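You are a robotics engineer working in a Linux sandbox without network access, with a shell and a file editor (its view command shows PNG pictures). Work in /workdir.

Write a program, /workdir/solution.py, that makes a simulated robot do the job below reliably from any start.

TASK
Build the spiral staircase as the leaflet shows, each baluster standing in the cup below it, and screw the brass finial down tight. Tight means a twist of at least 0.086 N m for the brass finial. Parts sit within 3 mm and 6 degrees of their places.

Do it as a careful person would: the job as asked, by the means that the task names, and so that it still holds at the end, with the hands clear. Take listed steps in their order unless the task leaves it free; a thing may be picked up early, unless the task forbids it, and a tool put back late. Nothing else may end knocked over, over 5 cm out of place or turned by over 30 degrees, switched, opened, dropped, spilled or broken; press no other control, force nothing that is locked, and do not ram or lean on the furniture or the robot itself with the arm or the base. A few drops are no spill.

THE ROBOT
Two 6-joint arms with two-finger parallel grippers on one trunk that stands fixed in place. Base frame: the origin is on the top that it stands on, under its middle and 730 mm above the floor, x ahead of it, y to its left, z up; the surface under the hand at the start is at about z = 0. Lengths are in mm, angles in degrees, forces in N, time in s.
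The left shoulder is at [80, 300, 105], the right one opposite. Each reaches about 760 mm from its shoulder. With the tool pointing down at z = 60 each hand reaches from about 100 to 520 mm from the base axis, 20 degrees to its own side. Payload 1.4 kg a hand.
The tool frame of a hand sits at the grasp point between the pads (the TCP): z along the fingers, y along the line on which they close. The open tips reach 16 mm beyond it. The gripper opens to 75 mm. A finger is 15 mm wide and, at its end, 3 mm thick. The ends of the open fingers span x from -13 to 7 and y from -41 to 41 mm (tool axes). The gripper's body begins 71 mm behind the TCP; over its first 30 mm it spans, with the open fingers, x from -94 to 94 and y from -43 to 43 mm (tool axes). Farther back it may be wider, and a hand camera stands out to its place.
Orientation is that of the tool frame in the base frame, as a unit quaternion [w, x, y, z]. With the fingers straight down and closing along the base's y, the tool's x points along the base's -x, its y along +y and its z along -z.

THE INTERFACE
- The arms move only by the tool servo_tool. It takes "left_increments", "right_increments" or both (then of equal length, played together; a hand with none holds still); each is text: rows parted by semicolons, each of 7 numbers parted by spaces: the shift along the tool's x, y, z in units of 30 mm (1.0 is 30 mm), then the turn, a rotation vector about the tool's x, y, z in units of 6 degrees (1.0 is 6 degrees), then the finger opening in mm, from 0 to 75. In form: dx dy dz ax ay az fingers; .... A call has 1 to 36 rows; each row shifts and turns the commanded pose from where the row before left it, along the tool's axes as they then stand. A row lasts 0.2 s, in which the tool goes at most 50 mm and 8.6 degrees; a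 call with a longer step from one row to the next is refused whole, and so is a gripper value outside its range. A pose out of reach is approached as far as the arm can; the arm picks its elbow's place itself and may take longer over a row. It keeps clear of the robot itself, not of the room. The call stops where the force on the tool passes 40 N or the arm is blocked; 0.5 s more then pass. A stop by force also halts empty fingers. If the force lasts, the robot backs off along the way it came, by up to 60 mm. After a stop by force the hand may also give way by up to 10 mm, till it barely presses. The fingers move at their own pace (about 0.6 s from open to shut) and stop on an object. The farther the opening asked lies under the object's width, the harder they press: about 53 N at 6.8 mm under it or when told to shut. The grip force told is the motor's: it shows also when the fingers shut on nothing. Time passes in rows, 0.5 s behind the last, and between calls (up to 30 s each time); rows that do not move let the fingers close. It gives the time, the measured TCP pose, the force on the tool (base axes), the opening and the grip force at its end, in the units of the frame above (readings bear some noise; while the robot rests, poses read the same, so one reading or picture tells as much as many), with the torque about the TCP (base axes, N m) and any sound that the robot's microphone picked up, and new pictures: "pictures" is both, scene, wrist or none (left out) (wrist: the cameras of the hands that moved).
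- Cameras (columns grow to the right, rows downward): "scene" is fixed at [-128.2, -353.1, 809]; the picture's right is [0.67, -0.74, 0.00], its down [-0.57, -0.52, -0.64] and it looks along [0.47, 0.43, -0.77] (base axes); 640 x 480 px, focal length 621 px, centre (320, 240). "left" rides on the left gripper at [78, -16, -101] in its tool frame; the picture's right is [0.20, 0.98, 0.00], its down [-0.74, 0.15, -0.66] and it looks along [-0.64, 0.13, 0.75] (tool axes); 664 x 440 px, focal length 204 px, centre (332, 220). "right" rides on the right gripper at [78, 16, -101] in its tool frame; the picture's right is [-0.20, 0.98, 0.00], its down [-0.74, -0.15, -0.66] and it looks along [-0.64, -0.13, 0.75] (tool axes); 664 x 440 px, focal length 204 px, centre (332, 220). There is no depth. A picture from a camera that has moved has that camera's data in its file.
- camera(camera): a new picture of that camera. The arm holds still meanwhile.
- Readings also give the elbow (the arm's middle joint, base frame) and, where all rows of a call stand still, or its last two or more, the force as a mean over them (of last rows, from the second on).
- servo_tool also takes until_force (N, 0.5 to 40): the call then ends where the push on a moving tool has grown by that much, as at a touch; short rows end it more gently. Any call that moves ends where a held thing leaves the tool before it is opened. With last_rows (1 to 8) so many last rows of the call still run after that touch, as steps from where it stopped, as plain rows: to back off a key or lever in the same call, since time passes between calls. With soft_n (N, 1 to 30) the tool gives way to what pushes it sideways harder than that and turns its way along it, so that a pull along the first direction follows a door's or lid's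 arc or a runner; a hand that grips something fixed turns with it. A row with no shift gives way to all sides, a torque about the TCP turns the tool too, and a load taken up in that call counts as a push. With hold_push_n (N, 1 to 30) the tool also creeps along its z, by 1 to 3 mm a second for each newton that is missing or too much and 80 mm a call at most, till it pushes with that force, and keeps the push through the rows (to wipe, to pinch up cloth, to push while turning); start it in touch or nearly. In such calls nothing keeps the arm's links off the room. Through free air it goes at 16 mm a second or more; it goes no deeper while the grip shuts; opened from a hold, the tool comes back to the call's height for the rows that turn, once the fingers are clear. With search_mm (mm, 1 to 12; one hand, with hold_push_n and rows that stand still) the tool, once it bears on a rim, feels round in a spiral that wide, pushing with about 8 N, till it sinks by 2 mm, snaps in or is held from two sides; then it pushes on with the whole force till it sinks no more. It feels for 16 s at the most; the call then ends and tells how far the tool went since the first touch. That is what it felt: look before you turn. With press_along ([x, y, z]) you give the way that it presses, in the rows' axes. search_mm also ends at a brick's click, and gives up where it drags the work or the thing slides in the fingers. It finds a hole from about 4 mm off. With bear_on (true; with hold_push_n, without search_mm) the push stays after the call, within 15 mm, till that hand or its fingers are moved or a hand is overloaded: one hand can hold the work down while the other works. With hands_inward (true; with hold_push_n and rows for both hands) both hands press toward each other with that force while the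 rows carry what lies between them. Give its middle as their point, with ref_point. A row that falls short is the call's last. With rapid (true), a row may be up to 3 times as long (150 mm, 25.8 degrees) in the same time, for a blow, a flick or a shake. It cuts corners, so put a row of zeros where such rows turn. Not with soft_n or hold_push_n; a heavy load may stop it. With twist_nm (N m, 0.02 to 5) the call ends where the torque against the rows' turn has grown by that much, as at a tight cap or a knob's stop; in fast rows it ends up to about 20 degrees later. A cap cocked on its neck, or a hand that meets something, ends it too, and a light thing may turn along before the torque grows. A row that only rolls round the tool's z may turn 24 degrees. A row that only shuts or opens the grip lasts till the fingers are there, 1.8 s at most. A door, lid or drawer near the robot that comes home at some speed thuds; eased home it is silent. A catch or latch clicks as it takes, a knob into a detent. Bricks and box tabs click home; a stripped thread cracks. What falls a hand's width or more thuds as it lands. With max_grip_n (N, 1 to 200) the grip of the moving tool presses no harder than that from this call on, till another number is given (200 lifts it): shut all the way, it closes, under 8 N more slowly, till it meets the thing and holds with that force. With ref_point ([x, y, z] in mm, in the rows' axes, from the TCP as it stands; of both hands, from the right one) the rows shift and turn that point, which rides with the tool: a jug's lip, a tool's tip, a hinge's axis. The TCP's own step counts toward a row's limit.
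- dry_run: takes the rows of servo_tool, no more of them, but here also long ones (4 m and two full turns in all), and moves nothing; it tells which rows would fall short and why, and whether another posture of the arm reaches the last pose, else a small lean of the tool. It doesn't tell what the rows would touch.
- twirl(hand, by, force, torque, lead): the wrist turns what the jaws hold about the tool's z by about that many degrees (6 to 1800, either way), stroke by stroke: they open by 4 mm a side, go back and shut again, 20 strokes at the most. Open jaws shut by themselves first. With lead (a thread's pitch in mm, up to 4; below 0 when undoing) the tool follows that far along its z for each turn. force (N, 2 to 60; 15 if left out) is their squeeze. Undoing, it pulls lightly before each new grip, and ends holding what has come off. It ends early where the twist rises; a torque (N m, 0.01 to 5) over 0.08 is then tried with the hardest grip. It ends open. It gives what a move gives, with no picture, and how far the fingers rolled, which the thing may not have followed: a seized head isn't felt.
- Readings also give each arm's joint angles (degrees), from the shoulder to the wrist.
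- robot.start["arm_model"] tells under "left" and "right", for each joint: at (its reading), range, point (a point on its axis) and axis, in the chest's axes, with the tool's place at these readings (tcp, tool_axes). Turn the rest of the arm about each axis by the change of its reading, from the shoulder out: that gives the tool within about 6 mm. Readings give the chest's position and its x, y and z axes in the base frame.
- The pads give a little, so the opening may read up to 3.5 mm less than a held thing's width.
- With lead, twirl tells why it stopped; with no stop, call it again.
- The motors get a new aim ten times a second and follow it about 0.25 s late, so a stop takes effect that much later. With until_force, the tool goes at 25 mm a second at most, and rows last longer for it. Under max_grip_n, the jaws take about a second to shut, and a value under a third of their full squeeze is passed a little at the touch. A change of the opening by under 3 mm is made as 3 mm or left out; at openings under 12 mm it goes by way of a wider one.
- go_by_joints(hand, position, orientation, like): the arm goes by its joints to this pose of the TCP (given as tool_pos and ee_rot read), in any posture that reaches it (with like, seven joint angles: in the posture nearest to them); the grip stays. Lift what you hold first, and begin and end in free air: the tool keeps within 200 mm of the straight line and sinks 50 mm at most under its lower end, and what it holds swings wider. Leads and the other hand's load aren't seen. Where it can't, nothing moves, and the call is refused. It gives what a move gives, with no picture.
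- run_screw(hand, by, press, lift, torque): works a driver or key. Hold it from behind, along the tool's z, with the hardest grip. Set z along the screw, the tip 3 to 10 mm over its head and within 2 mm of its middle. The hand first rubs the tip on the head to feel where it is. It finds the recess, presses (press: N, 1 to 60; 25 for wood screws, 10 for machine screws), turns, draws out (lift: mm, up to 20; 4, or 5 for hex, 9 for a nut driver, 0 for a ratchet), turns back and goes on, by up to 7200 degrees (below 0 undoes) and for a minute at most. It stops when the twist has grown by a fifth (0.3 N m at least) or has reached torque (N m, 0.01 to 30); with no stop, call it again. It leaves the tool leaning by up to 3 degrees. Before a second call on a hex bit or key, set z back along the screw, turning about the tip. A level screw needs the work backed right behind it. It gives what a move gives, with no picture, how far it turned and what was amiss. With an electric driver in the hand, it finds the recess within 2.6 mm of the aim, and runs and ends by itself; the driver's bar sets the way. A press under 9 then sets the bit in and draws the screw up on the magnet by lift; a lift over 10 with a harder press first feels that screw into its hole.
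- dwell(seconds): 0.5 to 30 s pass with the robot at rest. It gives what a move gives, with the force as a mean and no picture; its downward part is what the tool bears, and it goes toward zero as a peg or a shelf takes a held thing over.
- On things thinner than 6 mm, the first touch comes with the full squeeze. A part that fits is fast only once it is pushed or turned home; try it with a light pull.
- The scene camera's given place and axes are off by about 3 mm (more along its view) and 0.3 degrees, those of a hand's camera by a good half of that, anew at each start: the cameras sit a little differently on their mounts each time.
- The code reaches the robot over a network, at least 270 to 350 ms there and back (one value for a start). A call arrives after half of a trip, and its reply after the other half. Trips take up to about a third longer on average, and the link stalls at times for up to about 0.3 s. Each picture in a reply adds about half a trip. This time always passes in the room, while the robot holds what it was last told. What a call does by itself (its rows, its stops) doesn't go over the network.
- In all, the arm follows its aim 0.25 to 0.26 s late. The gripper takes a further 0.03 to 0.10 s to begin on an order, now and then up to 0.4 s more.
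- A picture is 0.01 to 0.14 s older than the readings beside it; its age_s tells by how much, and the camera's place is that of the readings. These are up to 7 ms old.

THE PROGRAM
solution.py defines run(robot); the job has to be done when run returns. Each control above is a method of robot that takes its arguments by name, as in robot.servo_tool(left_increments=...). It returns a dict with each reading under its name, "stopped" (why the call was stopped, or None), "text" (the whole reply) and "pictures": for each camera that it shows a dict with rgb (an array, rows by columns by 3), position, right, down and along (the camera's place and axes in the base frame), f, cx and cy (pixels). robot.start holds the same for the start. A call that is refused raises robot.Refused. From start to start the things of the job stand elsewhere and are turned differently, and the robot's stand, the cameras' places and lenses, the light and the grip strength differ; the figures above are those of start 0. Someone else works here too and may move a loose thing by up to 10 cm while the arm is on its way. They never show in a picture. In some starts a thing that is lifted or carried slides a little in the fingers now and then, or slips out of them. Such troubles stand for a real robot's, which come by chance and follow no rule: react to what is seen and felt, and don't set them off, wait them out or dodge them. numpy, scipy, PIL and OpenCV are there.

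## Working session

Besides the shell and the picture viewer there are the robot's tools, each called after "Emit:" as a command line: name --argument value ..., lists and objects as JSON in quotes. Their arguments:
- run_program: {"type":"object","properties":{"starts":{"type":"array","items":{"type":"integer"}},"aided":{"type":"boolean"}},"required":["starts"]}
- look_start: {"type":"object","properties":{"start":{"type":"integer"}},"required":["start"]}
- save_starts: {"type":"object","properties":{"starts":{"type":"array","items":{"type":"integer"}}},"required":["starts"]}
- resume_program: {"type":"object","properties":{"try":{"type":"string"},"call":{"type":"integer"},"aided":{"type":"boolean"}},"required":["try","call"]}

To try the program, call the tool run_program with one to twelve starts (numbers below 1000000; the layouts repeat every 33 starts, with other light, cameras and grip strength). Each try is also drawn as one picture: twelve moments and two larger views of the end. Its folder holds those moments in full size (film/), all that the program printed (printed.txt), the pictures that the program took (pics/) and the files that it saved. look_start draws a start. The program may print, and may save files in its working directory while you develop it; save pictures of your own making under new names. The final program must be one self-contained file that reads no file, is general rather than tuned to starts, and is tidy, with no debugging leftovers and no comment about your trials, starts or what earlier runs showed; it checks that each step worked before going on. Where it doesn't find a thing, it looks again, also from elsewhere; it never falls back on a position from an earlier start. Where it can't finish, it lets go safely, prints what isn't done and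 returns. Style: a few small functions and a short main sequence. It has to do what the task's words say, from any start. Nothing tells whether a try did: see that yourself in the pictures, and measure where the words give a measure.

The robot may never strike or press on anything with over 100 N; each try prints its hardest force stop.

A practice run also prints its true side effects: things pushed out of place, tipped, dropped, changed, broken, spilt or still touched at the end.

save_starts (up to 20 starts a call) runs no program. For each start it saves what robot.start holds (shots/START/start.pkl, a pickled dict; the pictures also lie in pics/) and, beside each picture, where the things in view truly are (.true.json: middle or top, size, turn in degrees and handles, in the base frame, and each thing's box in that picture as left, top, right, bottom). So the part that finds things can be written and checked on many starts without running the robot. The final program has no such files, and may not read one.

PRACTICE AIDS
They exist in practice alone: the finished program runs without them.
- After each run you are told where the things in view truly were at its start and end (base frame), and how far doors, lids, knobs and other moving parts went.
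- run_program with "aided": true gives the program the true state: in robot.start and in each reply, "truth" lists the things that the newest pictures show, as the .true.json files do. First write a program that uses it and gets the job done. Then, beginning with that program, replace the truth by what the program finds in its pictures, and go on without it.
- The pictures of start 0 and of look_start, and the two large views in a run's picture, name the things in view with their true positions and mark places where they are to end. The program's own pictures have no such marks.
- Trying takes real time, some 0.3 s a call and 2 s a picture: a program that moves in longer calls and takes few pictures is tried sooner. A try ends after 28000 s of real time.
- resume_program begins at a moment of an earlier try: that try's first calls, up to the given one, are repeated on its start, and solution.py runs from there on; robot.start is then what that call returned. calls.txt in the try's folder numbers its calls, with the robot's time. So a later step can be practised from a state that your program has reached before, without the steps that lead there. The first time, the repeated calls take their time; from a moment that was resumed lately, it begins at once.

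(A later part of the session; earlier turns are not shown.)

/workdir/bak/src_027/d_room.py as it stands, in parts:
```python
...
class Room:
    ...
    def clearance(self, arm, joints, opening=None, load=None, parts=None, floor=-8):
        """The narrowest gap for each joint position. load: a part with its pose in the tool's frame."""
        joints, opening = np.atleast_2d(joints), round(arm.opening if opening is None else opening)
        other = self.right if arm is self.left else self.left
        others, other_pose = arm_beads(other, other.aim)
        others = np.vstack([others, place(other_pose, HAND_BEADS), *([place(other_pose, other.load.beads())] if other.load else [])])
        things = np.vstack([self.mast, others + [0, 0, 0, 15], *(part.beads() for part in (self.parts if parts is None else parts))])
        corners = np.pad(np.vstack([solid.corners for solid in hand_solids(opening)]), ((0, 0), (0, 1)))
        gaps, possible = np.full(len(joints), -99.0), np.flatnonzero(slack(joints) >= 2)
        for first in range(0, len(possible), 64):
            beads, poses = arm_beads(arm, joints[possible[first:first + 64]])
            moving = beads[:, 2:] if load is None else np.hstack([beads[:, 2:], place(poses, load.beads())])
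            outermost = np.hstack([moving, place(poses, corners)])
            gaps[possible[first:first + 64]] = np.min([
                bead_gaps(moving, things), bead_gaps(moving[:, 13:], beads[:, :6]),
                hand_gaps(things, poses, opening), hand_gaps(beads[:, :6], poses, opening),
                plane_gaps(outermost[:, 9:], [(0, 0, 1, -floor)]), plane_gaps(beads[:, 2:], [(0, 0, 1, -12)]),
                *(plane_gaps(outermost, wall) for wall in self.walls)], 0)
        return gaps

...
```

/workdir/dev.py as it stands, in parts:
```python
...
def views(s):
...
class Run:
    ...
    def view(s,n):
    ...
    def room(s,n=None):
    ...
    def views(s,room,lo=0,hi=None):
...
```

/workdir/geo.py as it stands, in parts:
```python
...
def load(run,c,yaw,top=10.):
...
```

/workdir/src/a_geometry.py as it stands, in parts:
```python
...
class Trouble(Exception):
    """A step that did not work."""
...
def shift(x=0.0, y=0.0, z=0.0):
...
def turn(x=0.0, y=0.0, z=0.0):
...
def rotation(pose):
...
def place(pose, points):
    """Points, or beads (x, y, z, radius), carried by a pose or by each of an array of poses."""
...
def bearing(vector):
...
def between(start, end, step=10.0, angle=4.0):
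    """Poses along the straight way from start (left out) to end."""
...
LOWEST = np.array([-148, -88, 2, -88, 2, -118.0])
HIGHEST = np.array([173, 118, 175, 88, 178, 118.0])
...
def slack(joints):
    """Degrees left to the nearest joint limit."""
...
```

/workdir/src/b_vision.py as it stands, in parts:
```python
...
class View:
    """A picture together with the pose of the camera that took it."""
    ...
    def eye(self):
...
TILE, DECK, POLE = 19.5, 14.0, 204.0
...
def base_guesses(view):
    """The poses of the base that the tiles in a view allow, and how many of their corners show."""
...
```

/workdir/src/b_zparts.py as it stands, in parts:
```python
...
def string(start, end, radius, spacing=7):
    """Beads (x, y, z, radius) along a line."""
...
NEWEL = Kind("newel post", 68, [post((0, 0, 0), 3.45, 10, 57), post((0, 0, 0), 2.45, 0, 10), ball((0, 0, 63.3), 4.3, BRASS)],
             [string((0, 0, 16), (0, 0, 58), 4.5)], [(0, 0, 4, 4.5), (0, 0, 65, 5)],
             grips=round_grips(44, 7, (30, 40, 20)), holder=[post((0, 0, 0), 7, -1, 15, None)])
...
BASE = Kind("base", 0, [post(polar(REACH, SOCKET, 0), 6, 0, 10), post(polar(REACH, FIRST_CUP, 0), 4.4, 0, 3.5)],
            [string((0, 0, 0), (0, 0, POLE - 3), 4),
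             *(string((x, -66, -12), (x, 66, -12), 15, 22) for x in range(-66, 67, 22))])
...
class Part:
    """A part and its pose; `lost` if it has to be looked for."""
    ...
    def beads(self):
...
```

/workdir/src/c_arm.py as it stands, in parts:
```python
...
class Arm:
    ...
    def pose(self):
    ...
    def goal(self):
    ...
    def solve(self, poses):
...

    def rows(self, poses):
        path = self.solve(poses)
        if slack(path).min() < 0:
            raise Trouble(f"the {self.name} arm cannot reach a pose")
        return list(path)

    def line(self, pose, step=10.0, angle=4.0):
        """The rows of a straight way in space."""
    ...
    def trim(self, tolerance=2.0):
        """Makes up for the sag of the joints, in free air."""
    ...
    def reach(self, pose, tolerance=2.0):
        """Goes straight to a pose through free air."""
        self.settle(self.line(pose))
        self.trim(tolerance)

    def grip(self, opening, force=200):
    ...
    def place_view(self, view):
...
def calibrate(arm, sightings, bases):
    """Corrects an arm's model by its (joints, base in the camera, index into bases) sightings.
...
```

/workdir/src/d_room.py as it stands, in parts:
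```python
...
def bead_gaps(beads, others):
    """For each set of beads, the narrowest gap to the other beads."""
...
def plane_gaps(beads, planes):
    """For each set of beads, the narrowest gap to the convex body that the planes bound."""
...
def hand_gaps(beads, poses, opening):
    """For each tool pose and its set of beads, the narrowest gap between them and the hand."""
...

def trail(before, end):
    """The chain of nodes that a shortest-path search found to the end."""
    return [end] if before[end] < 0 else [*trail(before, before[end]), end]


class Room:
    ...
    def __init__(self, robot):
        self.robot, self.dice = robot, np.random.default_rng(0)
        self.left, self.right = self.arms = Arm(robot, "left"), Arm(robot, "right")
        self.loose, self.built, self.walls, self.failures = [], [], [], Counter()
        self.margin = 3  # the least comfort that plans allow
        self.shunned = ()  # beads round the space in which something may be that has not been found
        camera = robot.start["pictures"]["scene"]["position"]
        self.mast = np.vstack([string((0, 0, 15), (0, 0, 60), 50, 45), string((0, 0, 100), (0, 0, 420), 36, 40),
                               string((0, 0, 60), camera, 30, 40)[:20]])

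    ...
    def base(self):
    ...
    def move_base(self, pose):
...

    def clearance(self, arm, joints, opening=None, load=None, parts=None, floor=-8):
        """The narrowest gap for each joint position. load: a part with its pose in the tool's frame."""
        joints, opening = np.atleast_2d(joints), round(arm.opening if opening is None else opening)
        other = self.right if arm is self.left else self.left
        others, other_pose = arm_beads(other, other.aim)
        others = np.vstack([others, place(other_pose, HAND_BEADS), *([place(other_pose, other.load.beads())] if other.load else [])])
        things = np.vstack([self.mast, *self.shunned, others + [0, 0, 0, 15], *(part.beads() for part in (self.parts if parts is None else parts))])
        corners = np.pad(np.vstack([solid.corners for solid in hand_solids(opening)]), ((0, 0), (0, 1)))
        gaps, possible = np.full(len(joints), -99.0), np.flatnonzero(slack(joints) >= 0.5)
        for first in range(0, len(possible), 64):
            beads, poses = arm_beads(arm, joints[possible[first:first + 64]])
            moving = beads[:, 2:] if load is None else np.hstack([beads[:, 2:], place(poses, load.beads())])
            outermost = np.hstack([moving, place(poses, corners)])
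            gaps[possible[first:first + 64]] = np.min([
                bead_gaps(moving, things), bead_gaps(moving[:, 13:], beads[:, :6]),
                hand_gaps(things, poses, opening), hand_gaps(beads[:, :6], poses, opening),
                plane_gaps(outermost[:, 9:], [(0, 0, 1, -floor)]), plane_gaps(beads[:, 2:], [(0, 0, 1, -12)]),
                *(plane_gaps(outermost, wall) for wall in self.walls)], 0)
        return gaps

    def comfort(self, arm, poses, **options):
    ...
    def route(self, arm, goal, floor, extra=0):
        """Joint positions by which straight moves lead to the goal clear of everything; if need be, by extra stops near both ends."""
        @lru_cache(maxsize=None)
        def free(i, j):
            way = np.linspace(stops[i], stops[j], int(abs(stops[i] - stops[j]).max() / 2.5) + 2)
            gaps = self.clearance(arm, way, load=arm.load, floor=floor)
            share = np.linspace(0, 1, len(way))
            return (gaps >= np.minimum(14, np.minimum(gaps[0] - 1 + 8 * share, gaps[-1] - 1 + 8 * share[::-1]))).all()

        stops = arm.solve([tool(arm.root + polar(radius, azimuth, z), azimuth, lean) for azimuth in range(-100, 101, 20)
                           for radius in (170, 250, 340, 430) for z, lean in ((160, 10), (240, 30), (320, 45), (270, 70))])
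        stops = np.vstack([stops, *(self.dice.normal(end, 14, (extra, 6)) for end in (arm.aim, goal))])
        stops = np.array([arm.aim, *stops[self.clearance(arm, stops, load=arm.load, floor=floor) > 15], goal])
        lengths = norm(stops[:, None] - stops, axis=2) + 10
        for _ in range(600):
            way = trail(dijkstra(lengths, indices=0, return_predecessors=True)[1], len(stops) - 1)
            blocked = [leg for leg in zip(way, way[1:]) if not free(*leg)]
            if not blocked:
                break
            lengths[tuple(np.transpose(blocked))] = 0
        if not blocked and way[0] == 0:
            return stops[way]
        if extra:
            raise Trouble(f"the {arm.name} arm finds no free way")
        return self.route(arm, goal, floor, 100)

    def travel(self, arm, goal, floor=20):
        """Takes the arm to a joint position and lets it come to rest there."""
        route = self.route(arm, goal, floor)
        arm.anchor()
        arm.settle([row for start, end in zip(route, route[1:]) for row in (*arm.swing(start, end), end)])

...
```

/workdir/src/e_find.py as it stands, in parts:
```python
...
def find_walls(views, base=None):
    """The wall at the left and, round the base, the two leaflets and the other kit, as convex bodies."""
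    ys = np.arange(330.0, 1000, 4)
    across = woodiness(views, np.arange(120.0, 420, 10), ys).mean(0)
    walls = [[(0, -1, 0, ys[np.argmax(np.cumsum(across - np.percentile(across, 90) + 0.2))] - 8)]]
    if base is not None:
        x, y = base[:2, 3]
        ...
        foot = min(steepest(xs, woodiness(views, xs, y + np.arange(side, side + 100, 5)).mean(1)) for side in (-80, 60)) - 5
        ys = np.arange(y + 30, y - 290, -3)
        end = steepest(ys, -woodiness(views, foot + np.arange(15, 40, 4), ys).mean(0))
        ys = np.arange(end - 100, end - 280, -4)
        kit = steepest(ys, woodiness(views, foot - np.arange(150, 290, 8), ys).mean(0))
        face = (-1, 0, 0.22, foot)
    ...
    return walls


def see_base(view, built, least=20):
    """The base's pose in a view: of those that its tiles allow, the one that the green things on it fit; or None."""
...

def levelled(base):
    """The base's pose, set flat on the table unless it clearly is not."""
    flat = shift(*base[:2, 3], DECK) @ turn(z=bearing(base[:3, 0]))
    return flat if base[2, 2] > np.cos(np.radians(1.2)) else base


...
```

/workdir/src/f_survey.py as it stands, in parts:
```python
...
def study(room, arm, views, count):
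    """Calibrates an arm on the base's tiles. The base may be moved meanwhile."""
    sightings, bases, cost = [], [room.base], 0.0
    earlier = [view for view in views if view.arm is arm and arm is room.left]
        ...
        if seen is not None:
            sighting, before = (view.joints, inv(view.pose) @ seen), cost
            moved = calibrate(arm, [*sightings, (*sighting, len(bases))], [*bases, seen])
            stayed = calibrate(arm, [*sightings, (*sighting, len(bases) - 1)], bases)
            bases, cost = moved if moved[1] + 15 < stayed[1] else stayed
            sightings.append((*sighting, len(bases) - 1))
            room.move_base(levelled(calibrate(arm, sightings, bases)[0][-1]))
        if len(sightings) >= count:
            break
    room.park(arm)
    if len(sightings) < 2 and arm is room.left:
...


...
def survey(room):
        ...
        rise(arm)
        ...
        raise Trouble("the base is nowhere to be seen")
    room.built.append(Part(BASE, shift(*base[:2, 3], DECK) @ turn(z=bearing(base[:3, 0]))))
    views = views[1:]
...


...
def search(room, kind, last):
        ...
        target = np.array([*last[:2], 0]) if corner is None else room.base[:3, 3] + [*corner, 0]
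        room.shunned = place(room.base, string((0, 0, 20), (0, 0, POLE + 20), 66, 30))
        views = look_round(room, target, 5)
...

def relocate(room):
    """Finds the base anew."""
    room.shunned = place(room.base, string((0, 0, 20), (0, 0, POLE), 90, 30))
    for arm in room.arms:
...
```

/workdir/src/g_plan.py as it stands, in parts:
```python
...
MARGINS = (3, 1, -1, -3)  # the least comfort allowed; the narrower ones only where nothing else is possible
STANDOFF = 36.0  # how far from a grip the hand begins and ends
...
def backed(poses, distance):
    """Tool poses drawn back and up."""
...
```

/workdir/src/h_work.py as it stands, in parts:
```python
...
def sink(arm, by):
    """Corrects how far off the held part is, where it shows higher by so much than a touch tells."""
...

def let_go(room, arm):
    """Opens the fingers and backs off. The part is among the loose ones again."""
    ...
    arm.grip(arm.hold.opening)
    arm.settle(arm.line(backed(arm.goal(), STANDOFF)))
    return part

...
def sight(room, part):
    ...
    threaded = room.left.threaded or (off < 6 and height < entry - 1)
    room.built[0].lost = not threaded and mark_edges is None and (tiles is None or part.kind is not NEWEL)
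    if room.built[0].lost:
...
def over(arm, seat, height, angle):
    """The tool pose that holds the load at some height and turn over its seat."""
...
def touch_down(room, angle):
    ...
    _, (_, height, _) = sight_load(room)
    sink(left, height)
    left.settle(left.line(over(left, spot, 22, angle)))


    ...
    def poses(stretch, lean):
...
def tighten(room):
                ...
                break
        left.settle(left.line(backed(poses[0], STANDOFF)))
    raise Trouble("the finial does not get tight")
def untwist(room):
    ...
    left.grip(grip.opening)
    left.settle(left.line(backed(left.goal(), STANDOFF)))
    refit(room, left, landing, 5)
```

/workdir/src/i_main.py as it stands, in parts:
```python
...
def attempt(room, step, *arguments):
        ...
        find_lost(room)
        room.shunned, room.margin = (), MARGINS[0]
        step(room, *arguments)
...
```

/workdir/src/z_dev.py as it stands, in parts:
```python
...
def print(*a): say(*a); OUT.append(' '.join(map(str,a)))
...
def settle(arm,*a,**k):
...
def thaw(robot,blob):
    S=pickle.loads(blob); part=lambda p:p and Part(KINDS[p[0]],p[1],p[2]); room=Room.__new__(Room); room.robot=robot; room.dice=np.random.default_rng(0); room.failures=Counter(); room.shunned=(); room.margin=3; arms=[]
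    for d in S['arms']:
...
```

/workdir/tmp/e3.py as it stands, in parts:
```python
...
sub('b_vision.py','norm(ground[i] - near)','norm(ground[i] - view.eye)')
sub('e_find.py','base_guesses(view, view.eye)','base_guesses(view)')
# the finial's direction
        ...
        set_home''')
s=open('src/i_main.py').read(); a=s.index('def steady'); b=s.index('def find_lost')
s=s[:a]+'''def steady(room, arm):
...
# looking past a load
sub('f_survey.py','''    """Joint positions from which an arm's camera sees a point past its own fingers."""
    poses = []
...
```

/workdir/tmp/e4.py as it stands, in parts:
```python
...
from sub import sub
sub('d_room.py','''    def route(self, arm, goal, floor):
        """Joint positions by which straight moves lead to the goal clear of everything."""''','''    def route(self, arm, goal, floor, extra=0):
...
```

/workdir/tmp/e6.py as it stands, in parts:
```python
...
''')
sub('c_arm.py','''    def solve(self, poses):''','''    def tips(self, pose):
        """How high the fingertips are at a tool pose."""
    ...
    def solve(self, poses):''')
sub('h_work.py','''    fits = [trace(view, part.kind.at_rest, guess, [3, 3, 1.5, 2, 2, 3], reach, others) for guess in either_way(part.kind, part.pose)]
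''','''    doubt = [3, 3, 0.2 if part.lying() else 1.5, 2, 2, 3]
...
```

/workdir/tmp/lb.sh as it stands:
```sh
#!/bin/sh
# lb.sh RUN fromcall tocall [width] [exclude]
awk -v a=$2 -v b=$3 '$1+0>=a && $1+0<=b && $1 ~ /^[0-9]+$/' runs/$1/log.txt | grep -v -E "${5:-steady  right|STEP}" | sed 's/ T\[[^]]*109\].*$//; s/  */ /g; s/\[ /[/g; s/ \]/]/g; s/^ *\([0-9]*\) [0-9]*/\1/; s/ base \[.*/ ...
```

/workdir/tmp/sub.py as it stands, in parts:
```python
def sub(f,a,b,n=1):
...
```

```bash
cd /workdir && for f in runs/0[0-9][0-9]_*/log.txt; do l=$(grep -m1 " walls " $f); [ -n "$l" ] && echo "$(echo $f | cut -d/ -f2) $l"; done | cut -c1-150 | sort -t t -k3 -n | awk '{print}' | tail -80
```

```text
026_start0   98   272 walls [np.float64(458.0), np.float64(518.0), np.float64(518.0), np.float64(200.0), np.float64(208.0), np.float64(350.0)] -37.0 b
027_start0   98   268 walls [458.  517.9 517.9 199.3 207.3 349.3 -40.3] base [372.9 126.7  14. ] -83
028_start0   96   242 walls [458.  517.9 517.9 201.3 209.3 351.3 -34.3] base [372.9 126.7  14. ] -83
029_start0   98   274 walls [458.  517.9 517.9 199.3 207.3 349.3 -40.3] base [372.9 126.7  14. ] -83
036_start0   98   271 walls [458.  517.9 517.9 199.3 207.3 349.3 -40.3] base [372.9 126.7  14. ] -83
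036_start1  161   476 walls [ 786.   571.8  571.8 -125.8 -117.8   24.2  304.8] base [387.8 426.8  32.2] 91
026_start2  158   427 walls [np.float64(750.0), np.float64(512.0), np.float64(512.0), np.float64(-92.0), np.float64(-84.0), np.float64(58.0)] 275.0 ba
036_start2  157   425 walls [750.  515.1 515.1 -91.8 -83.8  58.2 238.8] base [358.1 414.8  14. ] -83
027_start3   87   214 walls [ 858.   542.1  542.1 -201.8 -193.8  -51.8  320.8] base [391.1 538.8  14. ] -69
028_start3   87   215 walls [ 854.   539.1  539.1 -201.8 -193.8  -51.8  320.8] base [391.1 538.8  14. ] -69
029_start3   96   230 walls [ 858.   542.1  542.1 -198.8 -190.8  -48.8  317.8] base [391.1 538.8  14. ] -69
036_start3  102   237 walls [ 862.   541.8  541.8 -199.3 -191.3  -49.3  318.3] base [426.8 527.3  14. ] -68
036_start4   89   229 walls [554.  537.5 537.5 125.9 133.9 275.9  -6.9] base [356.5 217.1  14. ] -99
026_start7   89   218 walls [np.float64(450.0), np.float64(529.0), np.float64(529.0), np.float64(201.0), np.float64(209.0), np.float64(351.0)] -30.0 b
027_start7   91   225 walls [450.  529.1 529.1 200.5 208.5 350.5 -29.5] base [396.1 113.5  14. ] -91
028_start7   89   217 walls [450.  529.1 529.1 200.5 208.5 350.5 -29.5] base [396.1 113.5  14. ] -91
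029_start7   89   217 walls [450.  529.1 529.1 200.5 208.5 350.5 -29.5] base [396.1 113.5  14. ] -91
036_start7   89   217 walls [450.  529.1 529.1 200.5 208.5 350.5 -29.5] base [396.1 113.5  14. ] -91
036_start9   92   218 walls [446.  527.7 527.7 205.6 213.6 355.6   5.4] base [385.7 106.4  14. ] -98
029_start10  121   338 walls [454.  535.6 535.6 200.  208.  350.  -77. ] base [414.6 132.   14. ] -88
036_start10  147   421 walls [450.  532.6 532.6 200.  208.  350.  -77. ] base [414.6 132.   14. ] -88
026_start14   90   225 walls [np.float64(454.0), np.float64(526.0), np.float64(526.0), np.float64(201.0), np.float64(209.0), np.float64(351.0)] -70.0 
027_start14   90   226 walls [454.  529.2 529.2 200.5 208.5 350.5 -69.5] base [393.2 121.5  14. ] -90
028_start14   90   225 walls [454.  529.2 529.2 200.5 208.5 350.5 -69.5] base [393.2 121.5  14. ] -90
029_start14   90   225 walls [454.  529.2 529.2 197.5 205.5 347.5 -66.5] base [393.2 121.5  14. ] -90
036_start14   82   204 walls [454.  526.2 526.2 197.5 205.5 347.5 -66.5] base [393.2 121.5  14. ] -90
029_start18   86   218 walls [458. 528. 528. 196. 204. 346. -41.] base [404. 126.  14.] -3
036_start18   79   197 walls [458. 528. 528. 196. 204. 346. -41.] base [404. 126.  14.] -3
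026_start20  148   431 walls [np.float64(446.0), np.float64(535.0), np.float64(535.0), np.float64(212.0), np.float64(220.0), np.float64(362.0)] -93.0 
036_start24   85   208 walls [ 450.   505.6  505.6  397.   405.   547.  -146. ] base [351.6  99.   14. ] -89
026_start25   93   231 walls [np.float64(646.0), np.float64(521.0), np.float64(521.0), np.float64(200.0), np.float64(208.0), np.float64(350.0)] 51.0 b
027_start25   86   212 walls [646.  520.9 520.9 200.4 208.4 350.4  50.6] base [351.9 322.6  14. ] -179
028_start25  166   477 walls [646.  519.7 519.7   2.2  10.2 152.2 120.8] base [413.7 332.8  14. ] -180
029_start25  158   448 walls [646.  520.9 520.9 200.4 208.4 350.4  50.6] base [351.9 322.6  14. ] -179
036_start25   93   229 walls [646.  518.7 518.7 196.6 204.6 346.6  54.4] base [403.7 332.4  14. ] -178
028_start26   91   223 walls [454.  478.  478.  195.8 203.8 345.8 -24.8] base [312.  115.2  14. ] -167
029_start26   91   223 walls [454.  478.  478.  196.8 204.8 346.8 -21.8] base [312.  115.2  14. ] -167
```

```bash
cd /workdir && for f in runs/0[23][0-9]_*/log.txt; do grep -A3 " touch_down" $f | grep sight | sed 's/.*lag\[[^]]*\]//; s/base.*//' | awk '{printf "%s|", $NF}'; echo -n "  "; done | cut -c1-3000; echo; cat > tmp/s13.py <<'E'
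from dev import *
A=[]
for d in sorted(glob.glob('runs/036*')):
    L=pickle.load(open(d+'/log.pkl','rb'))
    for e in L:
        if e['tag']=='rest' and not e['load']: A.append((d[9:],e['n'],e['arm'],e['lag']))
n=np.array([norm(a[3]) for a in A]); print(len(A),np.percentile(n,[50,90,99,99.9]))
for a in A:
    if norm(a[3])>9: print(a)
E
PYTHONPATH=. python tmp/s13.py | cut -c1-100 | head -50
```

```text
                      Lb1.00|Lb0.97|Lb1.00|  Lb0.92|Lb1.00|Lb0.89|Lb0.97|Lb1.00|Lb0.97|  Lb0.90|Lb0.92|Lb0.86|  Lb0.83|Lb0.83|Lb0.76|  Lb0.97|Lb0.92|Lb1.00|  Lb0.94|Lb0.82|Lb1.00|Lb0.84|Lb0.78|Lb0.81|  Lb1.00|Lb0.97|Lb1.00|  Lb0.97|Lb1.00|Lb0.97|  Lb0.95|Lb1.00|Lb0.92|  Lb0.94|Lb0.93|Lb0.94|  Lb0.91|Lb0.94|Lb0.83|  Lb0.83|Lb0.83|Lb0.70|  Lb0.92|Lb0.78|Lb0.92|  Lb0.84|Lb0.89|Lb0.68|              Lb1.00|Lb1.00|Lb1.00|  Lb0.14|Lb0.85|Lb0.97|  Lb0.97|Lb1.00|Lb0.97|  Lb1.00|Lb1.00|Lb0.97|  Lb1.00|Lb0.89|Lb1.00|  Lb0.96|Lb0.83|Lb1.00|  Lb0.95|Lb0.70|Lb1.00|  Lb0.89|Lb0.96|Lb0.90|  Lb0.97|Lb0.89|Lb0.92|  Lb0.84|Lb0.77|Lb0.87|  Lb0.86|Lb0.75|Lb0.76|  Lb0.77|Lb0.86|Lb0.76|  
Traceback (most recent call last):
  File "/workdir/tmp/s13.py", line 1, in <module>
    from dev import *
  File "/workdir/dev.py", line 3, in <module>
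    for _f in sorted(glob.glob('/workdir/src/[a-y]_*.py')): exec(compile(open(_f).read(),_f,'exec'))
                                                            ~~~~^^^^^^^^^^^^^^^^^^^^^^^^^^^^^^^^^^^^
  File "/workdir/src/a_geometry.py", line 7, in <module>
    import cv2
ModuleNotFoundError: No module named 'cv2'
```

```bash
cd /workdir && echo "PP=$PYTHONPATH"; head -3 tmp/s12.py; cat > tmp/s13.py <<'E'
import sys; sys.path.insert(0,'/workdir')
from dev import *
A=[]
for d in sorted(glob.glob('runs/036*')):
    L=pickle.load(open(d+'/log.pkl','rb'))
    for e in L:
        if e['tag']=='rest' and not e['load']: A.append((d[9:],e['n'],e['arm'],e['lag']))
n=np.array([norm(a[3]) for a in A]); print(len(A),np.percentile(n,[50,90,99,99.9]))
for a in A:
    if norm(a[3])>9: print(a)
E
python tmp/s13.py | cut -c1-100 | head -50
```

```text
exec(open('dev.py').read())
src=open('tmp/plan.py').read(); exec(src[src.index('def gname(g)'):src.index("if __name__")])
def why(room,part,top=5):
1926 [ 1.89  4.01  9.72 43.34]
('start0', 515, 'right', array([1.56, 2.46, 9.44]))
('start0', 516, 'right', array([1.72, 2.15, 8.58]))
('start0', 718, 'left', array([-0.15, -2.34, 10.95]))
('start1', 105, 'left', array([ 1.89,  1.29, -9.19]))
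('start1', 133, 'left', array([ 5.11,  8.09, -1.78]))
('start1', 284, 'left', array([ 8.44, -2.39, -4.49]))
('start14', 121, 'left', array([ -0.05,   0.96, -11.48]))
('start14', 498, 'left', array([ 10.94, -14.16,  27.93]))
('start2', 89, 'right', array([ -0.79,  -1.18, -12.03]))
('start24', 397, 'left', array([-0.91,  1.5 ,  9.43]))
('start24', 773, 'left', array([1.17, 3.91, 8.77]))
('start24', 774, 'left', array([0.55, 4.06, 8.26]))
('start25', 71, 'right', array([  1.9 ,   0.27, -10.33]))
('start25', 510, 'right', array([-0.47,  0.82, 10.57]))
('start25', 511, 'right', array([ 0.15,  0.79, 10.49]))
('start25', 512, 'right', array([ 0.04,  0.44, 10.23]))
('start25', 514, 'right', array([-0.05, -1.37, 33.57]))
('start25', 515, 'right', array([-0.56, -0.96, 34.19]))
('start25', 516, 'right', array([-0.59, -1.73, 33.83]))
('start25', 518, 'right', array([-1.85, -2.6 , 43.2 ]))
('start25', 519, 'right', array([-1.86, -2.59, 44.01]))
('start25', 520, 'right', array([-1.62, -3.24, 43.42]))
('start25', 525, 'right', array([ -3.93,  -2.5 , -27.16]))
('start3', 83, 'right', array([  0.57,  -0.45, -13.17]))
('start3', 95, 'right', array([-0.52,  0.92, -9.53]))
('start4', 405, 'right', array([2.93, 0.97, 9.88]))
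```

```bash
cd /workdir && grep -h -E "sight.*Ln[0-9.]* Lb" runs/0[23][0-9]_*/log.txt | sed 's/.* sight \(\[[^]]*\]\).*Lb\([0-9.]*\).*/\2 \1/' | sort -n | head -12; grep -h -E "accept.*newel" runs/0[23][0-9]_*/log.txt | awk '{print $NF}' | sort | head -5
```

```text
0.14 [-3.5 -3.4 28.7]
0.68 [ 0.1 -1.1 22. ]
0.70 [ 0.2  0.8 22.1]
0.70 [-16.5  -1.6  -3.6]
0.74 [-0.8  1.  19.4]
0.75 [-17.1  -2.4  -2.9]
0.76 [ 1.3 -1.3 20.4]
0.76 [-0.1 -0.2 20.7]
0.76 [-0.4 -0.  22.4]
0.77 [ 0.2 -0.2 20.9]
0.77 [ 0.3  1.8 18.1]
0.77 [-0.7  1.  20.8]
Lb0.86
Lb0.87
Lb0.87
Lb0.88
Lb0.89
```

```bash
cd /workdir && cat > tmp/e1.py <<'E'
exec(open('/workdir/tmp/sub.py').read())
# 1 route
sub('d_room.py','''        self.shunned = ()  # beads round the space in which something may be that has not been found''','''        self.shunned = []  # beads round each space in which something may be that has not been found''')
sub('d_room.py','''    def clearance(self, arm, joints, opening=None, load=None, parts=None, floor=-8):
        """The narrowest gap for each joint position. load: a part with its pose in the tool's frame."""''','''    def gaps(self, arm, joints, opening=None, load=None, parts=None, floor=-8):
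        """For each joint position, the gaps to all sorts of obstacles. load: a part with its pose in the tool's frame."""''')
sub('d_room.py','''        things = np.vstack([self.mast, *self.shunned, others + [0, 0, 0, 15], *(part.beads() for part in (self.parts if parts is None else parts))])
''','''        things = np.vstack([self.mast, others + [0, 0, 0, 15], *(part.beads() for part in (self.parts if parts is None else parts))])
''')
sub('d_room.py','''        gaps, possible = np.full(len(joints), -99.0), np.flatnonzero(slack(joints) >= 0.5)
''','''        gaps = np.full((len(joints), 4 + len(self.shunned) + len(self.walls)), -99.0)
        possible = np.flatnonzero(slack(joints) >= 0.5)
''')
sub('d_room.py','''            gaps[possible[first:first + 64]] = np.min([
                bead_gaps(moving, things), bead_gaps(moving[:, 13:], beads[:, :6]),
                hand_gaps(things, poses, opening), hand_gaps(beads[:, :6], poses, opening),
                plane_gaps(outermost[:, 9:], [(0, 0, 1, -floor)]), plane_gaps(beads[:, 2:], [(0, 0, 1, -12)]),
                *(plane_gaps(outermost, wall) for wall in self.walls)], 0)
        return gaps
''','''            gaps[possible[first:first + 64]] = np.transpose([
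                *(np.minimum(bead_gaps(moving, group), hand_gaps(group, poses, opening)) for group in (things, *self.shunned)),
                np.minimum(bead_gaps(moving[:, 13:], beads[:, :6]), hand_gaps(beads[:, :6], poses, opening)),
                plane_gaps(outermost[:, 9:], [(0, 0, 1, -floor)]), plane_gaps(beads[:, 2:], [(0, 0, 1, -12)]),
                *(plane_gaps(outermost, wall) for wall in self.walls)])
        return gaps

    def clearance(self, arm, joints, **options):
        return self.gaps(arm, joints, **options).min(1)
''')
sub('d_room.py','''            gaps = self.clearance(arm, way, load=arm.load, floor=floor)
            share = np.linspace(0, 1, len(way))
            return (gaps >= np.minimum(14, np.minimum(gaps[0] - 1 + 8 * share, gaps[-1] - 1 + 8 * share[::-1]))).all()
''','''            gaps = self.gaps(arm, way, load=arm.load, floor=floor)
            return (gaps >= np.minimum(widening(gaps), widening(gaps[::-1])[::-1])).all()
''')
sub('d_room.py','''        stops = np.array([arm.aim, *stops[self.clearance(arm, stops, load=arm.load, floor=floor) > 15], goal])
''','''        stops = np.clip([arm.aim, *stops[self.clearance(arm, stops, load=arm.load, floor=floor) > 15], goal], LOWEST + 1, HIGHEST - 1)
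''')
sub('d_room.py','''def trail(before, end):''','''def widening(gaps):
    """The gaps that a way has to keep as it leaves its first position, however narrow that is."""
    first, steps = np.minimum(gaps[0], max(gaps[0].min(), 3)), np.arange(len(gaps))[:, None]
    return np.minimum(np.minimum(np.maximum(first, 3) + 8 * steps / steps[-1], first + 2 * steps) - 1, 14)


def trail(before, end):''')
sub('d_room.py','''        route = self.route(arm, goal, floor)
''','''        route = self.route(arm, arm.checked([goal])[0], floor)
''')
sub('c_arm.py','''    def rows(self, poses):
        path = self.solve(poses)
        if slack(path).min() < 0:
            raise Trouble(f"the {self.name} arm cannot reach a pose")
        return list(path)
''','''    def checked(self, path):
        if slack(np.array(path)).min() < -1.5:
            raise Trouble(f"the {self.name} arm cannot reach a pose")
        return list(path)

    def rows(self, poses):
        return self.checked(self.solve(poses))
''')
sub('c_arm.py','''        self.settle(self.line(pose))
        self.trim(tolerance)
''','''        start = self.goal()
        self.settle(self.line(pose))
        if norm((self.pose() - pose)[:3, 3]) > 16:
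            self.settle(self.line(start))
            raise Trouble(f"something is in the way of the {self.name} hand")
        self.trim(tolerance)
''')
sub('f_survey.py','''        room.shunned = place(room.base, string((0, 0, 20), (0, 0, POLE + 20), 66, 30))''','''        room.shunned = [place(room.base, string((0, 0, 20), (0, 0, POLE + 20), 66, 30))]''')
sub('f_survey.py','''    room.shunned = place(room.base, string((0, 0, 20), (0, 0, POLE), 90, 30))''','''    room.shunned = [place(room.base, string((0, 0, 20), (0, 0, POLE), 90, 30))]''')
sub('i_main.py','room.shunned, room.margin = (), MARGINS[0]','room.shunned, room.margin = [], MARGINS[0]')
# 8 back off
sub('h_work.py','''def let_go(room, arm):''','''def back_off(arm):
    """Draws the hand back and up, as far as the joints allow."""
    path = arm.solve(between(arm.goal(), backed(arm.goal(), STANDOFF)))
    arm.settle(path[slack(path) > -6])


def let_go(room, arm):''')
sub('h_work.py','''    arm.settle(arm.line(backed(arm.goal(), STANDOFF)))
    return part''','''    back_off(arm)
    return part''')
sub('h_work.py','''        left.settle(left.line(backed(poses[0], STANDOFF)))''','''        back_off(left)''')
sub('h_work.py','''    left.settle(left.line(backed(left.goal(), STANDOFF)))''','''    back_off(left)''')
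sub('i_main.py','''        arm.settle(arm.line(backed(arm.goal(), STANDOFF)))''','''        back_off(arm)''')
# 4 walls
sub('e_find.py','''    walls = [[(0, -1, 0, ys[np.argmax(np.cumsum(across - np.percentile(across, 90) + 0.2))] - 8)]]
''','''    wall = ys[np.argmax(np.cumsum(across - np.percentile(across, 90) + 0.2))] - 8
    walls = [[(0, -1, 0, wall)]]
''')
sub('e_find.py','''        ys = np.arange(y + 30, y - 290, -3)
''','''        ys = wall - np.arange(390, 590, 3)
''')
sub('e_find.py','''        ys = np.arange(end - 100, end - 280, -4)
''','''        ys = wall - np.arange(590, 730, 4)
''')
# 3 calibration
sub('e_find.py','''def levelled(base):
    """The base's pose, set flat on the table unless it clearly is not."""
    flat = shift(*base[:2, 3], DECK) @ turn(z=bearing(base[:3, 0]))
    return flat if base[2, 2] > np.cos(np.radians(1.2)) else base
''','''def flat(base):
    return shift(*base[:2, 3], DECK) @ turn(z=bearing(base[:3, 0]))


def levelled(base):
    """The base's pose, set flat on the table unless it clearly is not."""
    return flat(base) if base[2, 2] > np.cos(np.radians(1.2)) else base
''')
sub('f_survey.py','''            sighting, before = (view.joints, inv(view.pose) @ seen), cost
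            moved = calibrate(arm, [*sightings, (*sighting, len(bases))], [*bases, seen])
            stayed = calibrate(arm, [*sightings, (*sighting, len(bases) - 1)], bases)
            bases, cost = moved if moved[1] + 15 < stayed[1] else stayed
            sightings.append((*sighting, len(bases) - 1))
            room.move_base(levelled(calibrate(arm, sightings, bases)[0][-1]))
        if len(sightings) >= count:
            break
''','''            sighting = view.joints, inv(view.pose) @ seen
            moved = calibrate(arm, [*sightings, (*sighting, len(bases))], [*bases, flat(seen)])
            stayed = calibrate(arm, [*sightings, (*sighting, len(bases) - 1)], bases)
            bases = [flat(base) for base in (moved if moved[1] + 15 < stayed[1] else stayed)[0]]
            sightings.append((*sighting, len(bases) - 1))
            room.move_base(flat(calibrate(arm, sightings, bases)[0][-1]))
        if len(sightings) >= count and sightings[-1][2] == sightings[-2][2]:
            break
''')
sub('f_survey.py','sightings, bases, cost = [], [room.base], 0.0','sightings, bases = [], [room.base]')
sub('f_survey.py','room.built.append(Part(BASE, shift(*base[:2, 3], DECK) @ turn(z=bearing(base[:3, 0]))))','room.built.append(Part(BASE, flat(base)))')
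sub('h_work.py','room.built[0].lost = not threaded and mark_edges is None and (tiles is None or part.kind is not NEWEL)','room.built[0].lost = not threaded and mark_edges is None')
sub('h_work.py','''    sink(left, height)
    left.settle(left.line(over(left, spot, 22, angle)))
''','''    sink(left, np.clip(height, -8, 8))
    left.settle(left.line(over(left, spot, 22, angle)))
''')
E
python tmp/e1.py && sed -i 's/room.shunned=()/room.shunned=[]/' src/z_dev.py dev.py && grep -n "shunned" dev.py tmp/plan.py | cut -c1-50; cat tmp/s11.py | cut -c1-300; sh tmp/lb.sh 036_start1 0 215 170
```

```text
dev.py:52:        e=[e for e in s.L if e['tag']=='
exec(open('dev.py').read())
r=Run(sys.argv[1]); room=r.room(0); out=[]
for n in r.V:
    if n[0]<=room.n:
        v=r.view(n); P,c=base_guesses(v); b=see_base(v,room.built[:1])
        T=[t for t in r.V[n]['truth'] if 'base' in t['name']]
        print(n,c,None if b is None else (b[:3,3].round(),rotation(b@turn(z=-bearing(b[:3,0]))).round(1)[:2],round(bearing(b[:3,0]))),T and T[0]['centre'][:2],v.eye.round())
        out.append(tile(v,[],210,box=(0,-112,664),label='%d%s %d'%(n[0],n[1][0],c)))
sheet(out[:36],6)
41 study left . 10
71 study right . 5
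99 found; missing ['landing', 'finial', 'tread', 'newel post']
111 found; missing ['finial', 'tread', 'newel post']
123 found; missing ['finial', 'tread', 'newel post']
136 found; missing ['finial', 'tread', 'newel post']
148 found; missing ['finial', 'tread']
161 walls [786 571 571 -125 -117 24 304]
161 left [-0 0 0 0 -0 -1] [-0 -2 -0] [-0 -0 0]
161 right [1 1 -0 -1 1 1] [25 -0 -18] [0 -5 0]
161
161 tread [287 261 50] y-89 T[270 268 42] y-90 t0
161 tread [156 227 33] y82 T[142 222 35] y80 t17
161 tread [383 573 51] y134 T[144 606 35] y114 t17
161 sleeve [253 433 31] y0 T[242 420 33] y-90 t0
161 landing [375 580 56] y91 T[369 568 42] y90 t0
161 tread [285 275 48] y-89 T[270 268 42] y-90 t0
161 newel [253 378 40] y1 T[242 370 39] y-90 t0
161 take left newel@[256 379 7] ~0/30 False
165 refit True newel [252 381 41] y0 T[242 370 39] y-90 t0 lag[-1 -0 -0] Ln0.71 Ln0.95 Ln0.78 Ln0.82
167 refit True newel [248 384 43] y2 T[242 370 39] y-90 t0 lag[-0 -0 -0] Ln0.83
169 refit True newel [246 384 45] y2 T[242 370 39] y-90 t0 lag[-0 -0 -0] Ln0.73
174 took hand[-0 1 1][-0 -0 0] w5 Ln0.65
174 thread -20.0
177 touch_down -20.0
178 sight [-3 -3 28] a-19 hand[-0 1 1][0 -0 0] w5 lag[-0 1 -0] Ln1.00 Lb0.14
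183 sight [10 9 -7] a-12 hand[-0 1 1][-0 -0 0] w5 lag[-0 0 2] Ln0.71 Lb0.85
188 sight [-3 3 24] a-28 hand[-10 0 8][0 -5 0] w5 lag[0 0 -1] Ln0.84 Lb0.97
192 sight [-3 -0 12] a-20 hand[-12 -0 6][-0 -1 0] w5 lag[-0 0 -1] Ln0.57 Lb0.97
196 sight [0 0 14] a-19 hand[-12 -0 6][-0 -1 0] w5 lag[-0 -0 -0] Ln0.60 Lb1.00
198 sight [0 0 11] a-20 hand[-12 1 6][2 -0 0] w5 lag[-0 -0 11] Ln0.57 Lb1.00
202 sight [2 -3 21] a-20 hand[-10 0 8][0 -4 0] w5 lag[0 0 1] Ln0.85 Lb0.97
205 sight [-0 -0 13] a-20 hand[-12 -0 6][-0 -1 0] w4 lag[-0 -0 0] Ln0.76 Lb1.00
208 sight [2 -0 13] a-20 hand[-12 0 6][-0 -1 0] w4 lag[0 -0 -0] Ln0.65 Lb1.00
210 sight [-0 -0 5] a-19 hand[-16 2 7][4 -0 0] w4 lag[0 1 5] Ln0.56 Lb1.00
214 sight [0 -0 15] a-20 hand[-12 0 6][0 -2 0] w4 lag[-2 -0 -3] Ln0.45 Lb1.00
```

```bash
cd /workdir && export OMP_NUM_THREADS=1 && cat > tmp/s14.py <<'E'
exec(open('dev.py').read())
# offline replay of study + walls
for name in sys.argv[1:]:
    r=Run(name); room=r.room(0); log=open(r.dir+'/log.txt').read().split('\n')
    nl,nr=[int(l.split()[0]) for l in log if ' study ' in l][:2]; nf=[int(l.split()[0]) for l in log if ' found; ' in l][0]
    for a in room.arms: a.bias=np.zeros(6); a.stand=np.eye(4); a.mount=a.given_mount
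    V=r.views(room,0,nf); views=[v for v in V if v.n[0]<=nl]
    base=next((s for v in views for s in [see_base(v,[])] if s is not None),None)
    room.built=[Part(BASE,flat(base))]; room.park=lambda a:None
    for arm,count,lo,hi in ((room.left,10,nl,nr),(room.right,5,nr,nf)):
        tour=lambda *a:(v for v in V if lo<v.n[0]<=hi)
        study(room,arm,views,count)
        print(name,arm.name,arm.bias,arm.stand[:3,3],rotation(arm.stand),'base',room.base[:3,3])
    W=find_walls([v.arm.place_view(v) for v in views],room.base)
    T=[t for v in V for t in r.V[v.n]['truth'] if 'base' in t['name']]
    print('   walls',np.array([W[0][0][3],W[1][0][3],W[1][1][3],-W[3][0][3]]),'true base',T[0]['centre'],T[-1]['centre'])
E
python tmp/s14.py 036_start1 036_start24 036_start25 036_start4 036_start10 036_start2 036_start3 2>&1 | cut -c1-170
```

```text
036_start1 left [-2.13 -0.12  1.46  4.25  1.42 -2.23] [33.88 19.37 -1.36] [ 0.   -0.77  0.  ] base [381.62 451.23  14.  ]
036_start1 right [-0.01  1.16 -0.75 -1.01  1.12  1.58] [0.16 0.25 0.02] [-0.13 -0.43  0.  ] base [386.06 417.85  14.  ]
   walls [774.   519.06 238.   108.  ] true base [376.0, 416.0, 109.0] [376.0, 416.0, 109.0]
036_start24 left [ 3.67  0.2  -0.36  1.22 -0.86  3.98] [ 7.45 20.29 -4.63] [ 0.01 -0.57  0.  ] base [342.23  97.69  14.  ]
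036_start24 right [-3.57 -0.62 -0.06 -2.91  0.33 -2.03] [-51.5   17.83  -4.63] [-0.77  0.05  0.  ] base [342.23  97.69  14.  ]
   walls [ 454.    496.23  -34.   -200.  ] true base [354.0, 100.0, 109.0] [354.0, 100.0, 109.0]
036_start25 left [-1.31  0.67 -0.54 -0.83  0.54 -1.32] [ -8.03 -11.26  -4.32] [-0.01 -1.    0.  ] base [403.86 332.37  14.  ]
036_start25 right [ 1.    0.42  0.26 -1.52 -1.65  1.81] [  4.94 -17.34  -0.2 ] [-0.85 -0.7   0.  ] base [403.86 332.37  14.  ]
   walls [646.   521.86 122.     4.  ] true base [357.0, 325.0, 109.0] [409.0, 333.0, 109.0]
036_start4 left [2.23 0.31 0.69 1.99 0.31 2.24] [17.16 12.03 -2.8 ] [-0.03 -0.86  0.  ] base [356.47 217.08  14.  ]
036_start4 right [-1.95  0.02 -0.14 -1.46  1.02 -0.49] [-24.89  14.82  -1.24] [-0.09 -0.19  0.  ] base [356.47 217.08  14.  ]
   walls [554.   537.47  -6.   -92.  ] true base [354.0, 216.0, 109.0] [354.0, 216.0, 109.0]
036_start10 left [0.57 0.49 0.2  3.13 2.39 0.81] [21.41 -3.46 -3.26] [-0.15 -0.79  0.  ] base [420.67 132.68  14.  ]
036_start10 right [-1.45  0.71  0.86  2.61 -3.82  1.51] [22.37 -6.11 -3.71] [-0.38 -1.24  0.  ] base [420.67 132.68  14.  ]
   walls [ 450.    538.67  -74.   -200.  ] true base [413.0, 134.0, 109.0] [413.0, 134.0, 109.0]
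036_start2 left [ 4.22 -0.31  0.24  0.92  1.53  4.15] [-16.76  14.25   1.23] [-0.17 -0.02  0.  ] base [345.13 414.6   14.  ]
036_start2 right [0. 0. 0. 0. 0. 0.] [0. 0. 0.] [0. 0. 0.] base [345.13 414.6   14.  ]
   walls [762.   499.13 223.    96.  ] true base [359.0, 420.0, 109.0] [359.0, 420.0, 109.0]
036_start3 left [-0.27  0.55  0.17 -0.94 -1.31 -0.27] [-6.82  3.32 -3.17] [ 0.03 -1.13 -0.  ] base [418.69 529.05  14.  ]
036_start3 right [ 0.46  0.24  0.15  0.03  0.59 -0.24] [-5.28  2.02 -2.78] [-0.11 -0.12  0.  ] base [418.69 529.05  14.  ]
   walls [854.   530.69 315.   220.  ] true base [386.0, 533.0, 109.0] [423.0, 527.0, 109.0]
```

```bash
cd /workdir && export OMP_NUM_THREADS=1 && python tmp/s11.py 036_start1 2>&1 | cut -c1-170 | head -32; python - <<'E'
exec(open('dev.py').read())
import pickle
S=pickle.load(open('shots/1/start.pkl','rb')); v=View(S['pictures']['scene']); print(base_guesses(v)[1], see_base(v,[]))
E
```

```text
(2, 'left') 22 (array([380., 430.,  11.]), array([ 4.5, -3.1]), 3) [376.0, 416.0] [109. 608. 199.]
(3, 'right') 0 None [376.0, 416.0] [ 323. -280.  226.]
(16, 'left') 30 (array([388., 415.,  30.]), array([-1.8, -4.9]), -87) [376.0, 416.0] [122. 282. 278.]
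(19, 'left') 34 (array([390., 440.,  36.]), array([ 1.6, -4.9]), 93) [376.0, 416.0] [121. 322. 277.]
(22, 'left') 43 (array([379., 462.,  34.]), array([ 4.7, -2.9]), 93) [376.0, 416.0] [ 97. 352. 278.]
(25, 'left') 43 (array([374., 393.,  14.]), array([-4.8, -3.3]), 92) [376.0, 416.0] [102. 250. 276.]
(28, 'left') 13 None [376.0, 416.0] [ 65. 236. 278.]
(33, 'right') 0 None [376.0, 416.0] [  79. -237.  278.]
(36, 'right') 0 None [376.0, 416.0] [ 112. -260.  277.]
(39, 'right') 0 None [376.0, 416.0] [ 125. -296.  278.]
(44, 'left') 0 None [376.0, 416.0] [282.  53. 137.]
(48, 'left') 19 None [376.0, 416.0] [ 61. 476. 127.]
(51, 'left') 42 (array([387., 425.,  14.]), array([ 0.8, -5. ]), 93) [376.0, 416.0] [337. 538. 215.]
(54, 'left') 0 None [376.0, 416.0] [125. 448. 129.]
(57, 'left') 35 (array([378., 398.,  23.]), array([-5.1, -4.7]), 91) [376.0, 416.0] [151. 200. 134.]
(60, 'left') 40 (array([389., 415.,  11.]), array([-0.8, -5.5]), 93) [376.0, 416.0] [411. 251. 217.]
(63, 'left') 0 None [376.0, 416.0] [205. 326. 129.]
(66, 'left') 43 (array([385., 434.,  33.]), array([ 1. , -4.5]), 92) [376.0, 416.0] [145. 437. 229.]
(69, 'left') 39 (array([394., 426.,  34.]), array([-0.1, -5.9]), 92) [376.0, 416.0] [247. 275. 225.]
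(75, 'right') 41 (array([373., 407.,   8.]), array([-1.1,  1.1]), 91) [376.0, 416.0] [198. 101. 254.]
(78, 'right') 0 None [376.0, 416.0] [380.  21. 168.]
(81, 'right') 0 None [376.0, 416.0] [193.   9. 148.]
(84, 'right') 35 (array([392., 435.,  32.]), array([ 1.9, -6.8]), 91) [376.0, 416.0] [341.  87. 173.]
(87, 'right') 0 None [376.0, 416.0] [136. 101. 137.]
(90, 'right') 24 (array([389., 427.,  32.]), array([ 0.7, -4.9]), 91) [376.0, 416.0] [285.  73. 154.]
(93, 'right') 37 (array([387., 427.,  34.]), array([ 0.7, -5. ]), 91) [376.0, 416.0] [187. 136. 165.]
(96, 'right') 42 (array([386., 427.,  33.]), array([ 0.7, -4.8]), 91) [376.0, 416.0] [265. 142. 180.]
(103, 'left') 37 (array([380., 399.,  -2.]), array([-3.4, -4.4]), 91) [376.0, 416.0] [419.  66. 181.]
(106, 'left') 0 None [376.0, 416.0] [452. 482. 195.]
(109, 'left') 0 None [376.0, 416.0] [277. 100. 136.]
(115, 'left') 0 None [376.0, 416.0] [ 25. 523. 166.]
(118, 'left') 34 (array([380., 433.,  33.]), array([ 1.7, -4.1]), 92) [376.0, 416.0] [226. 277. 204.]
44 [[  0.01  -1.     0.   376.39]
 [  1.     0.01  -0.   420.15]
 [  0.     0.     1.    12.09]
 [  0.     0.     0.     1.  ]]
```

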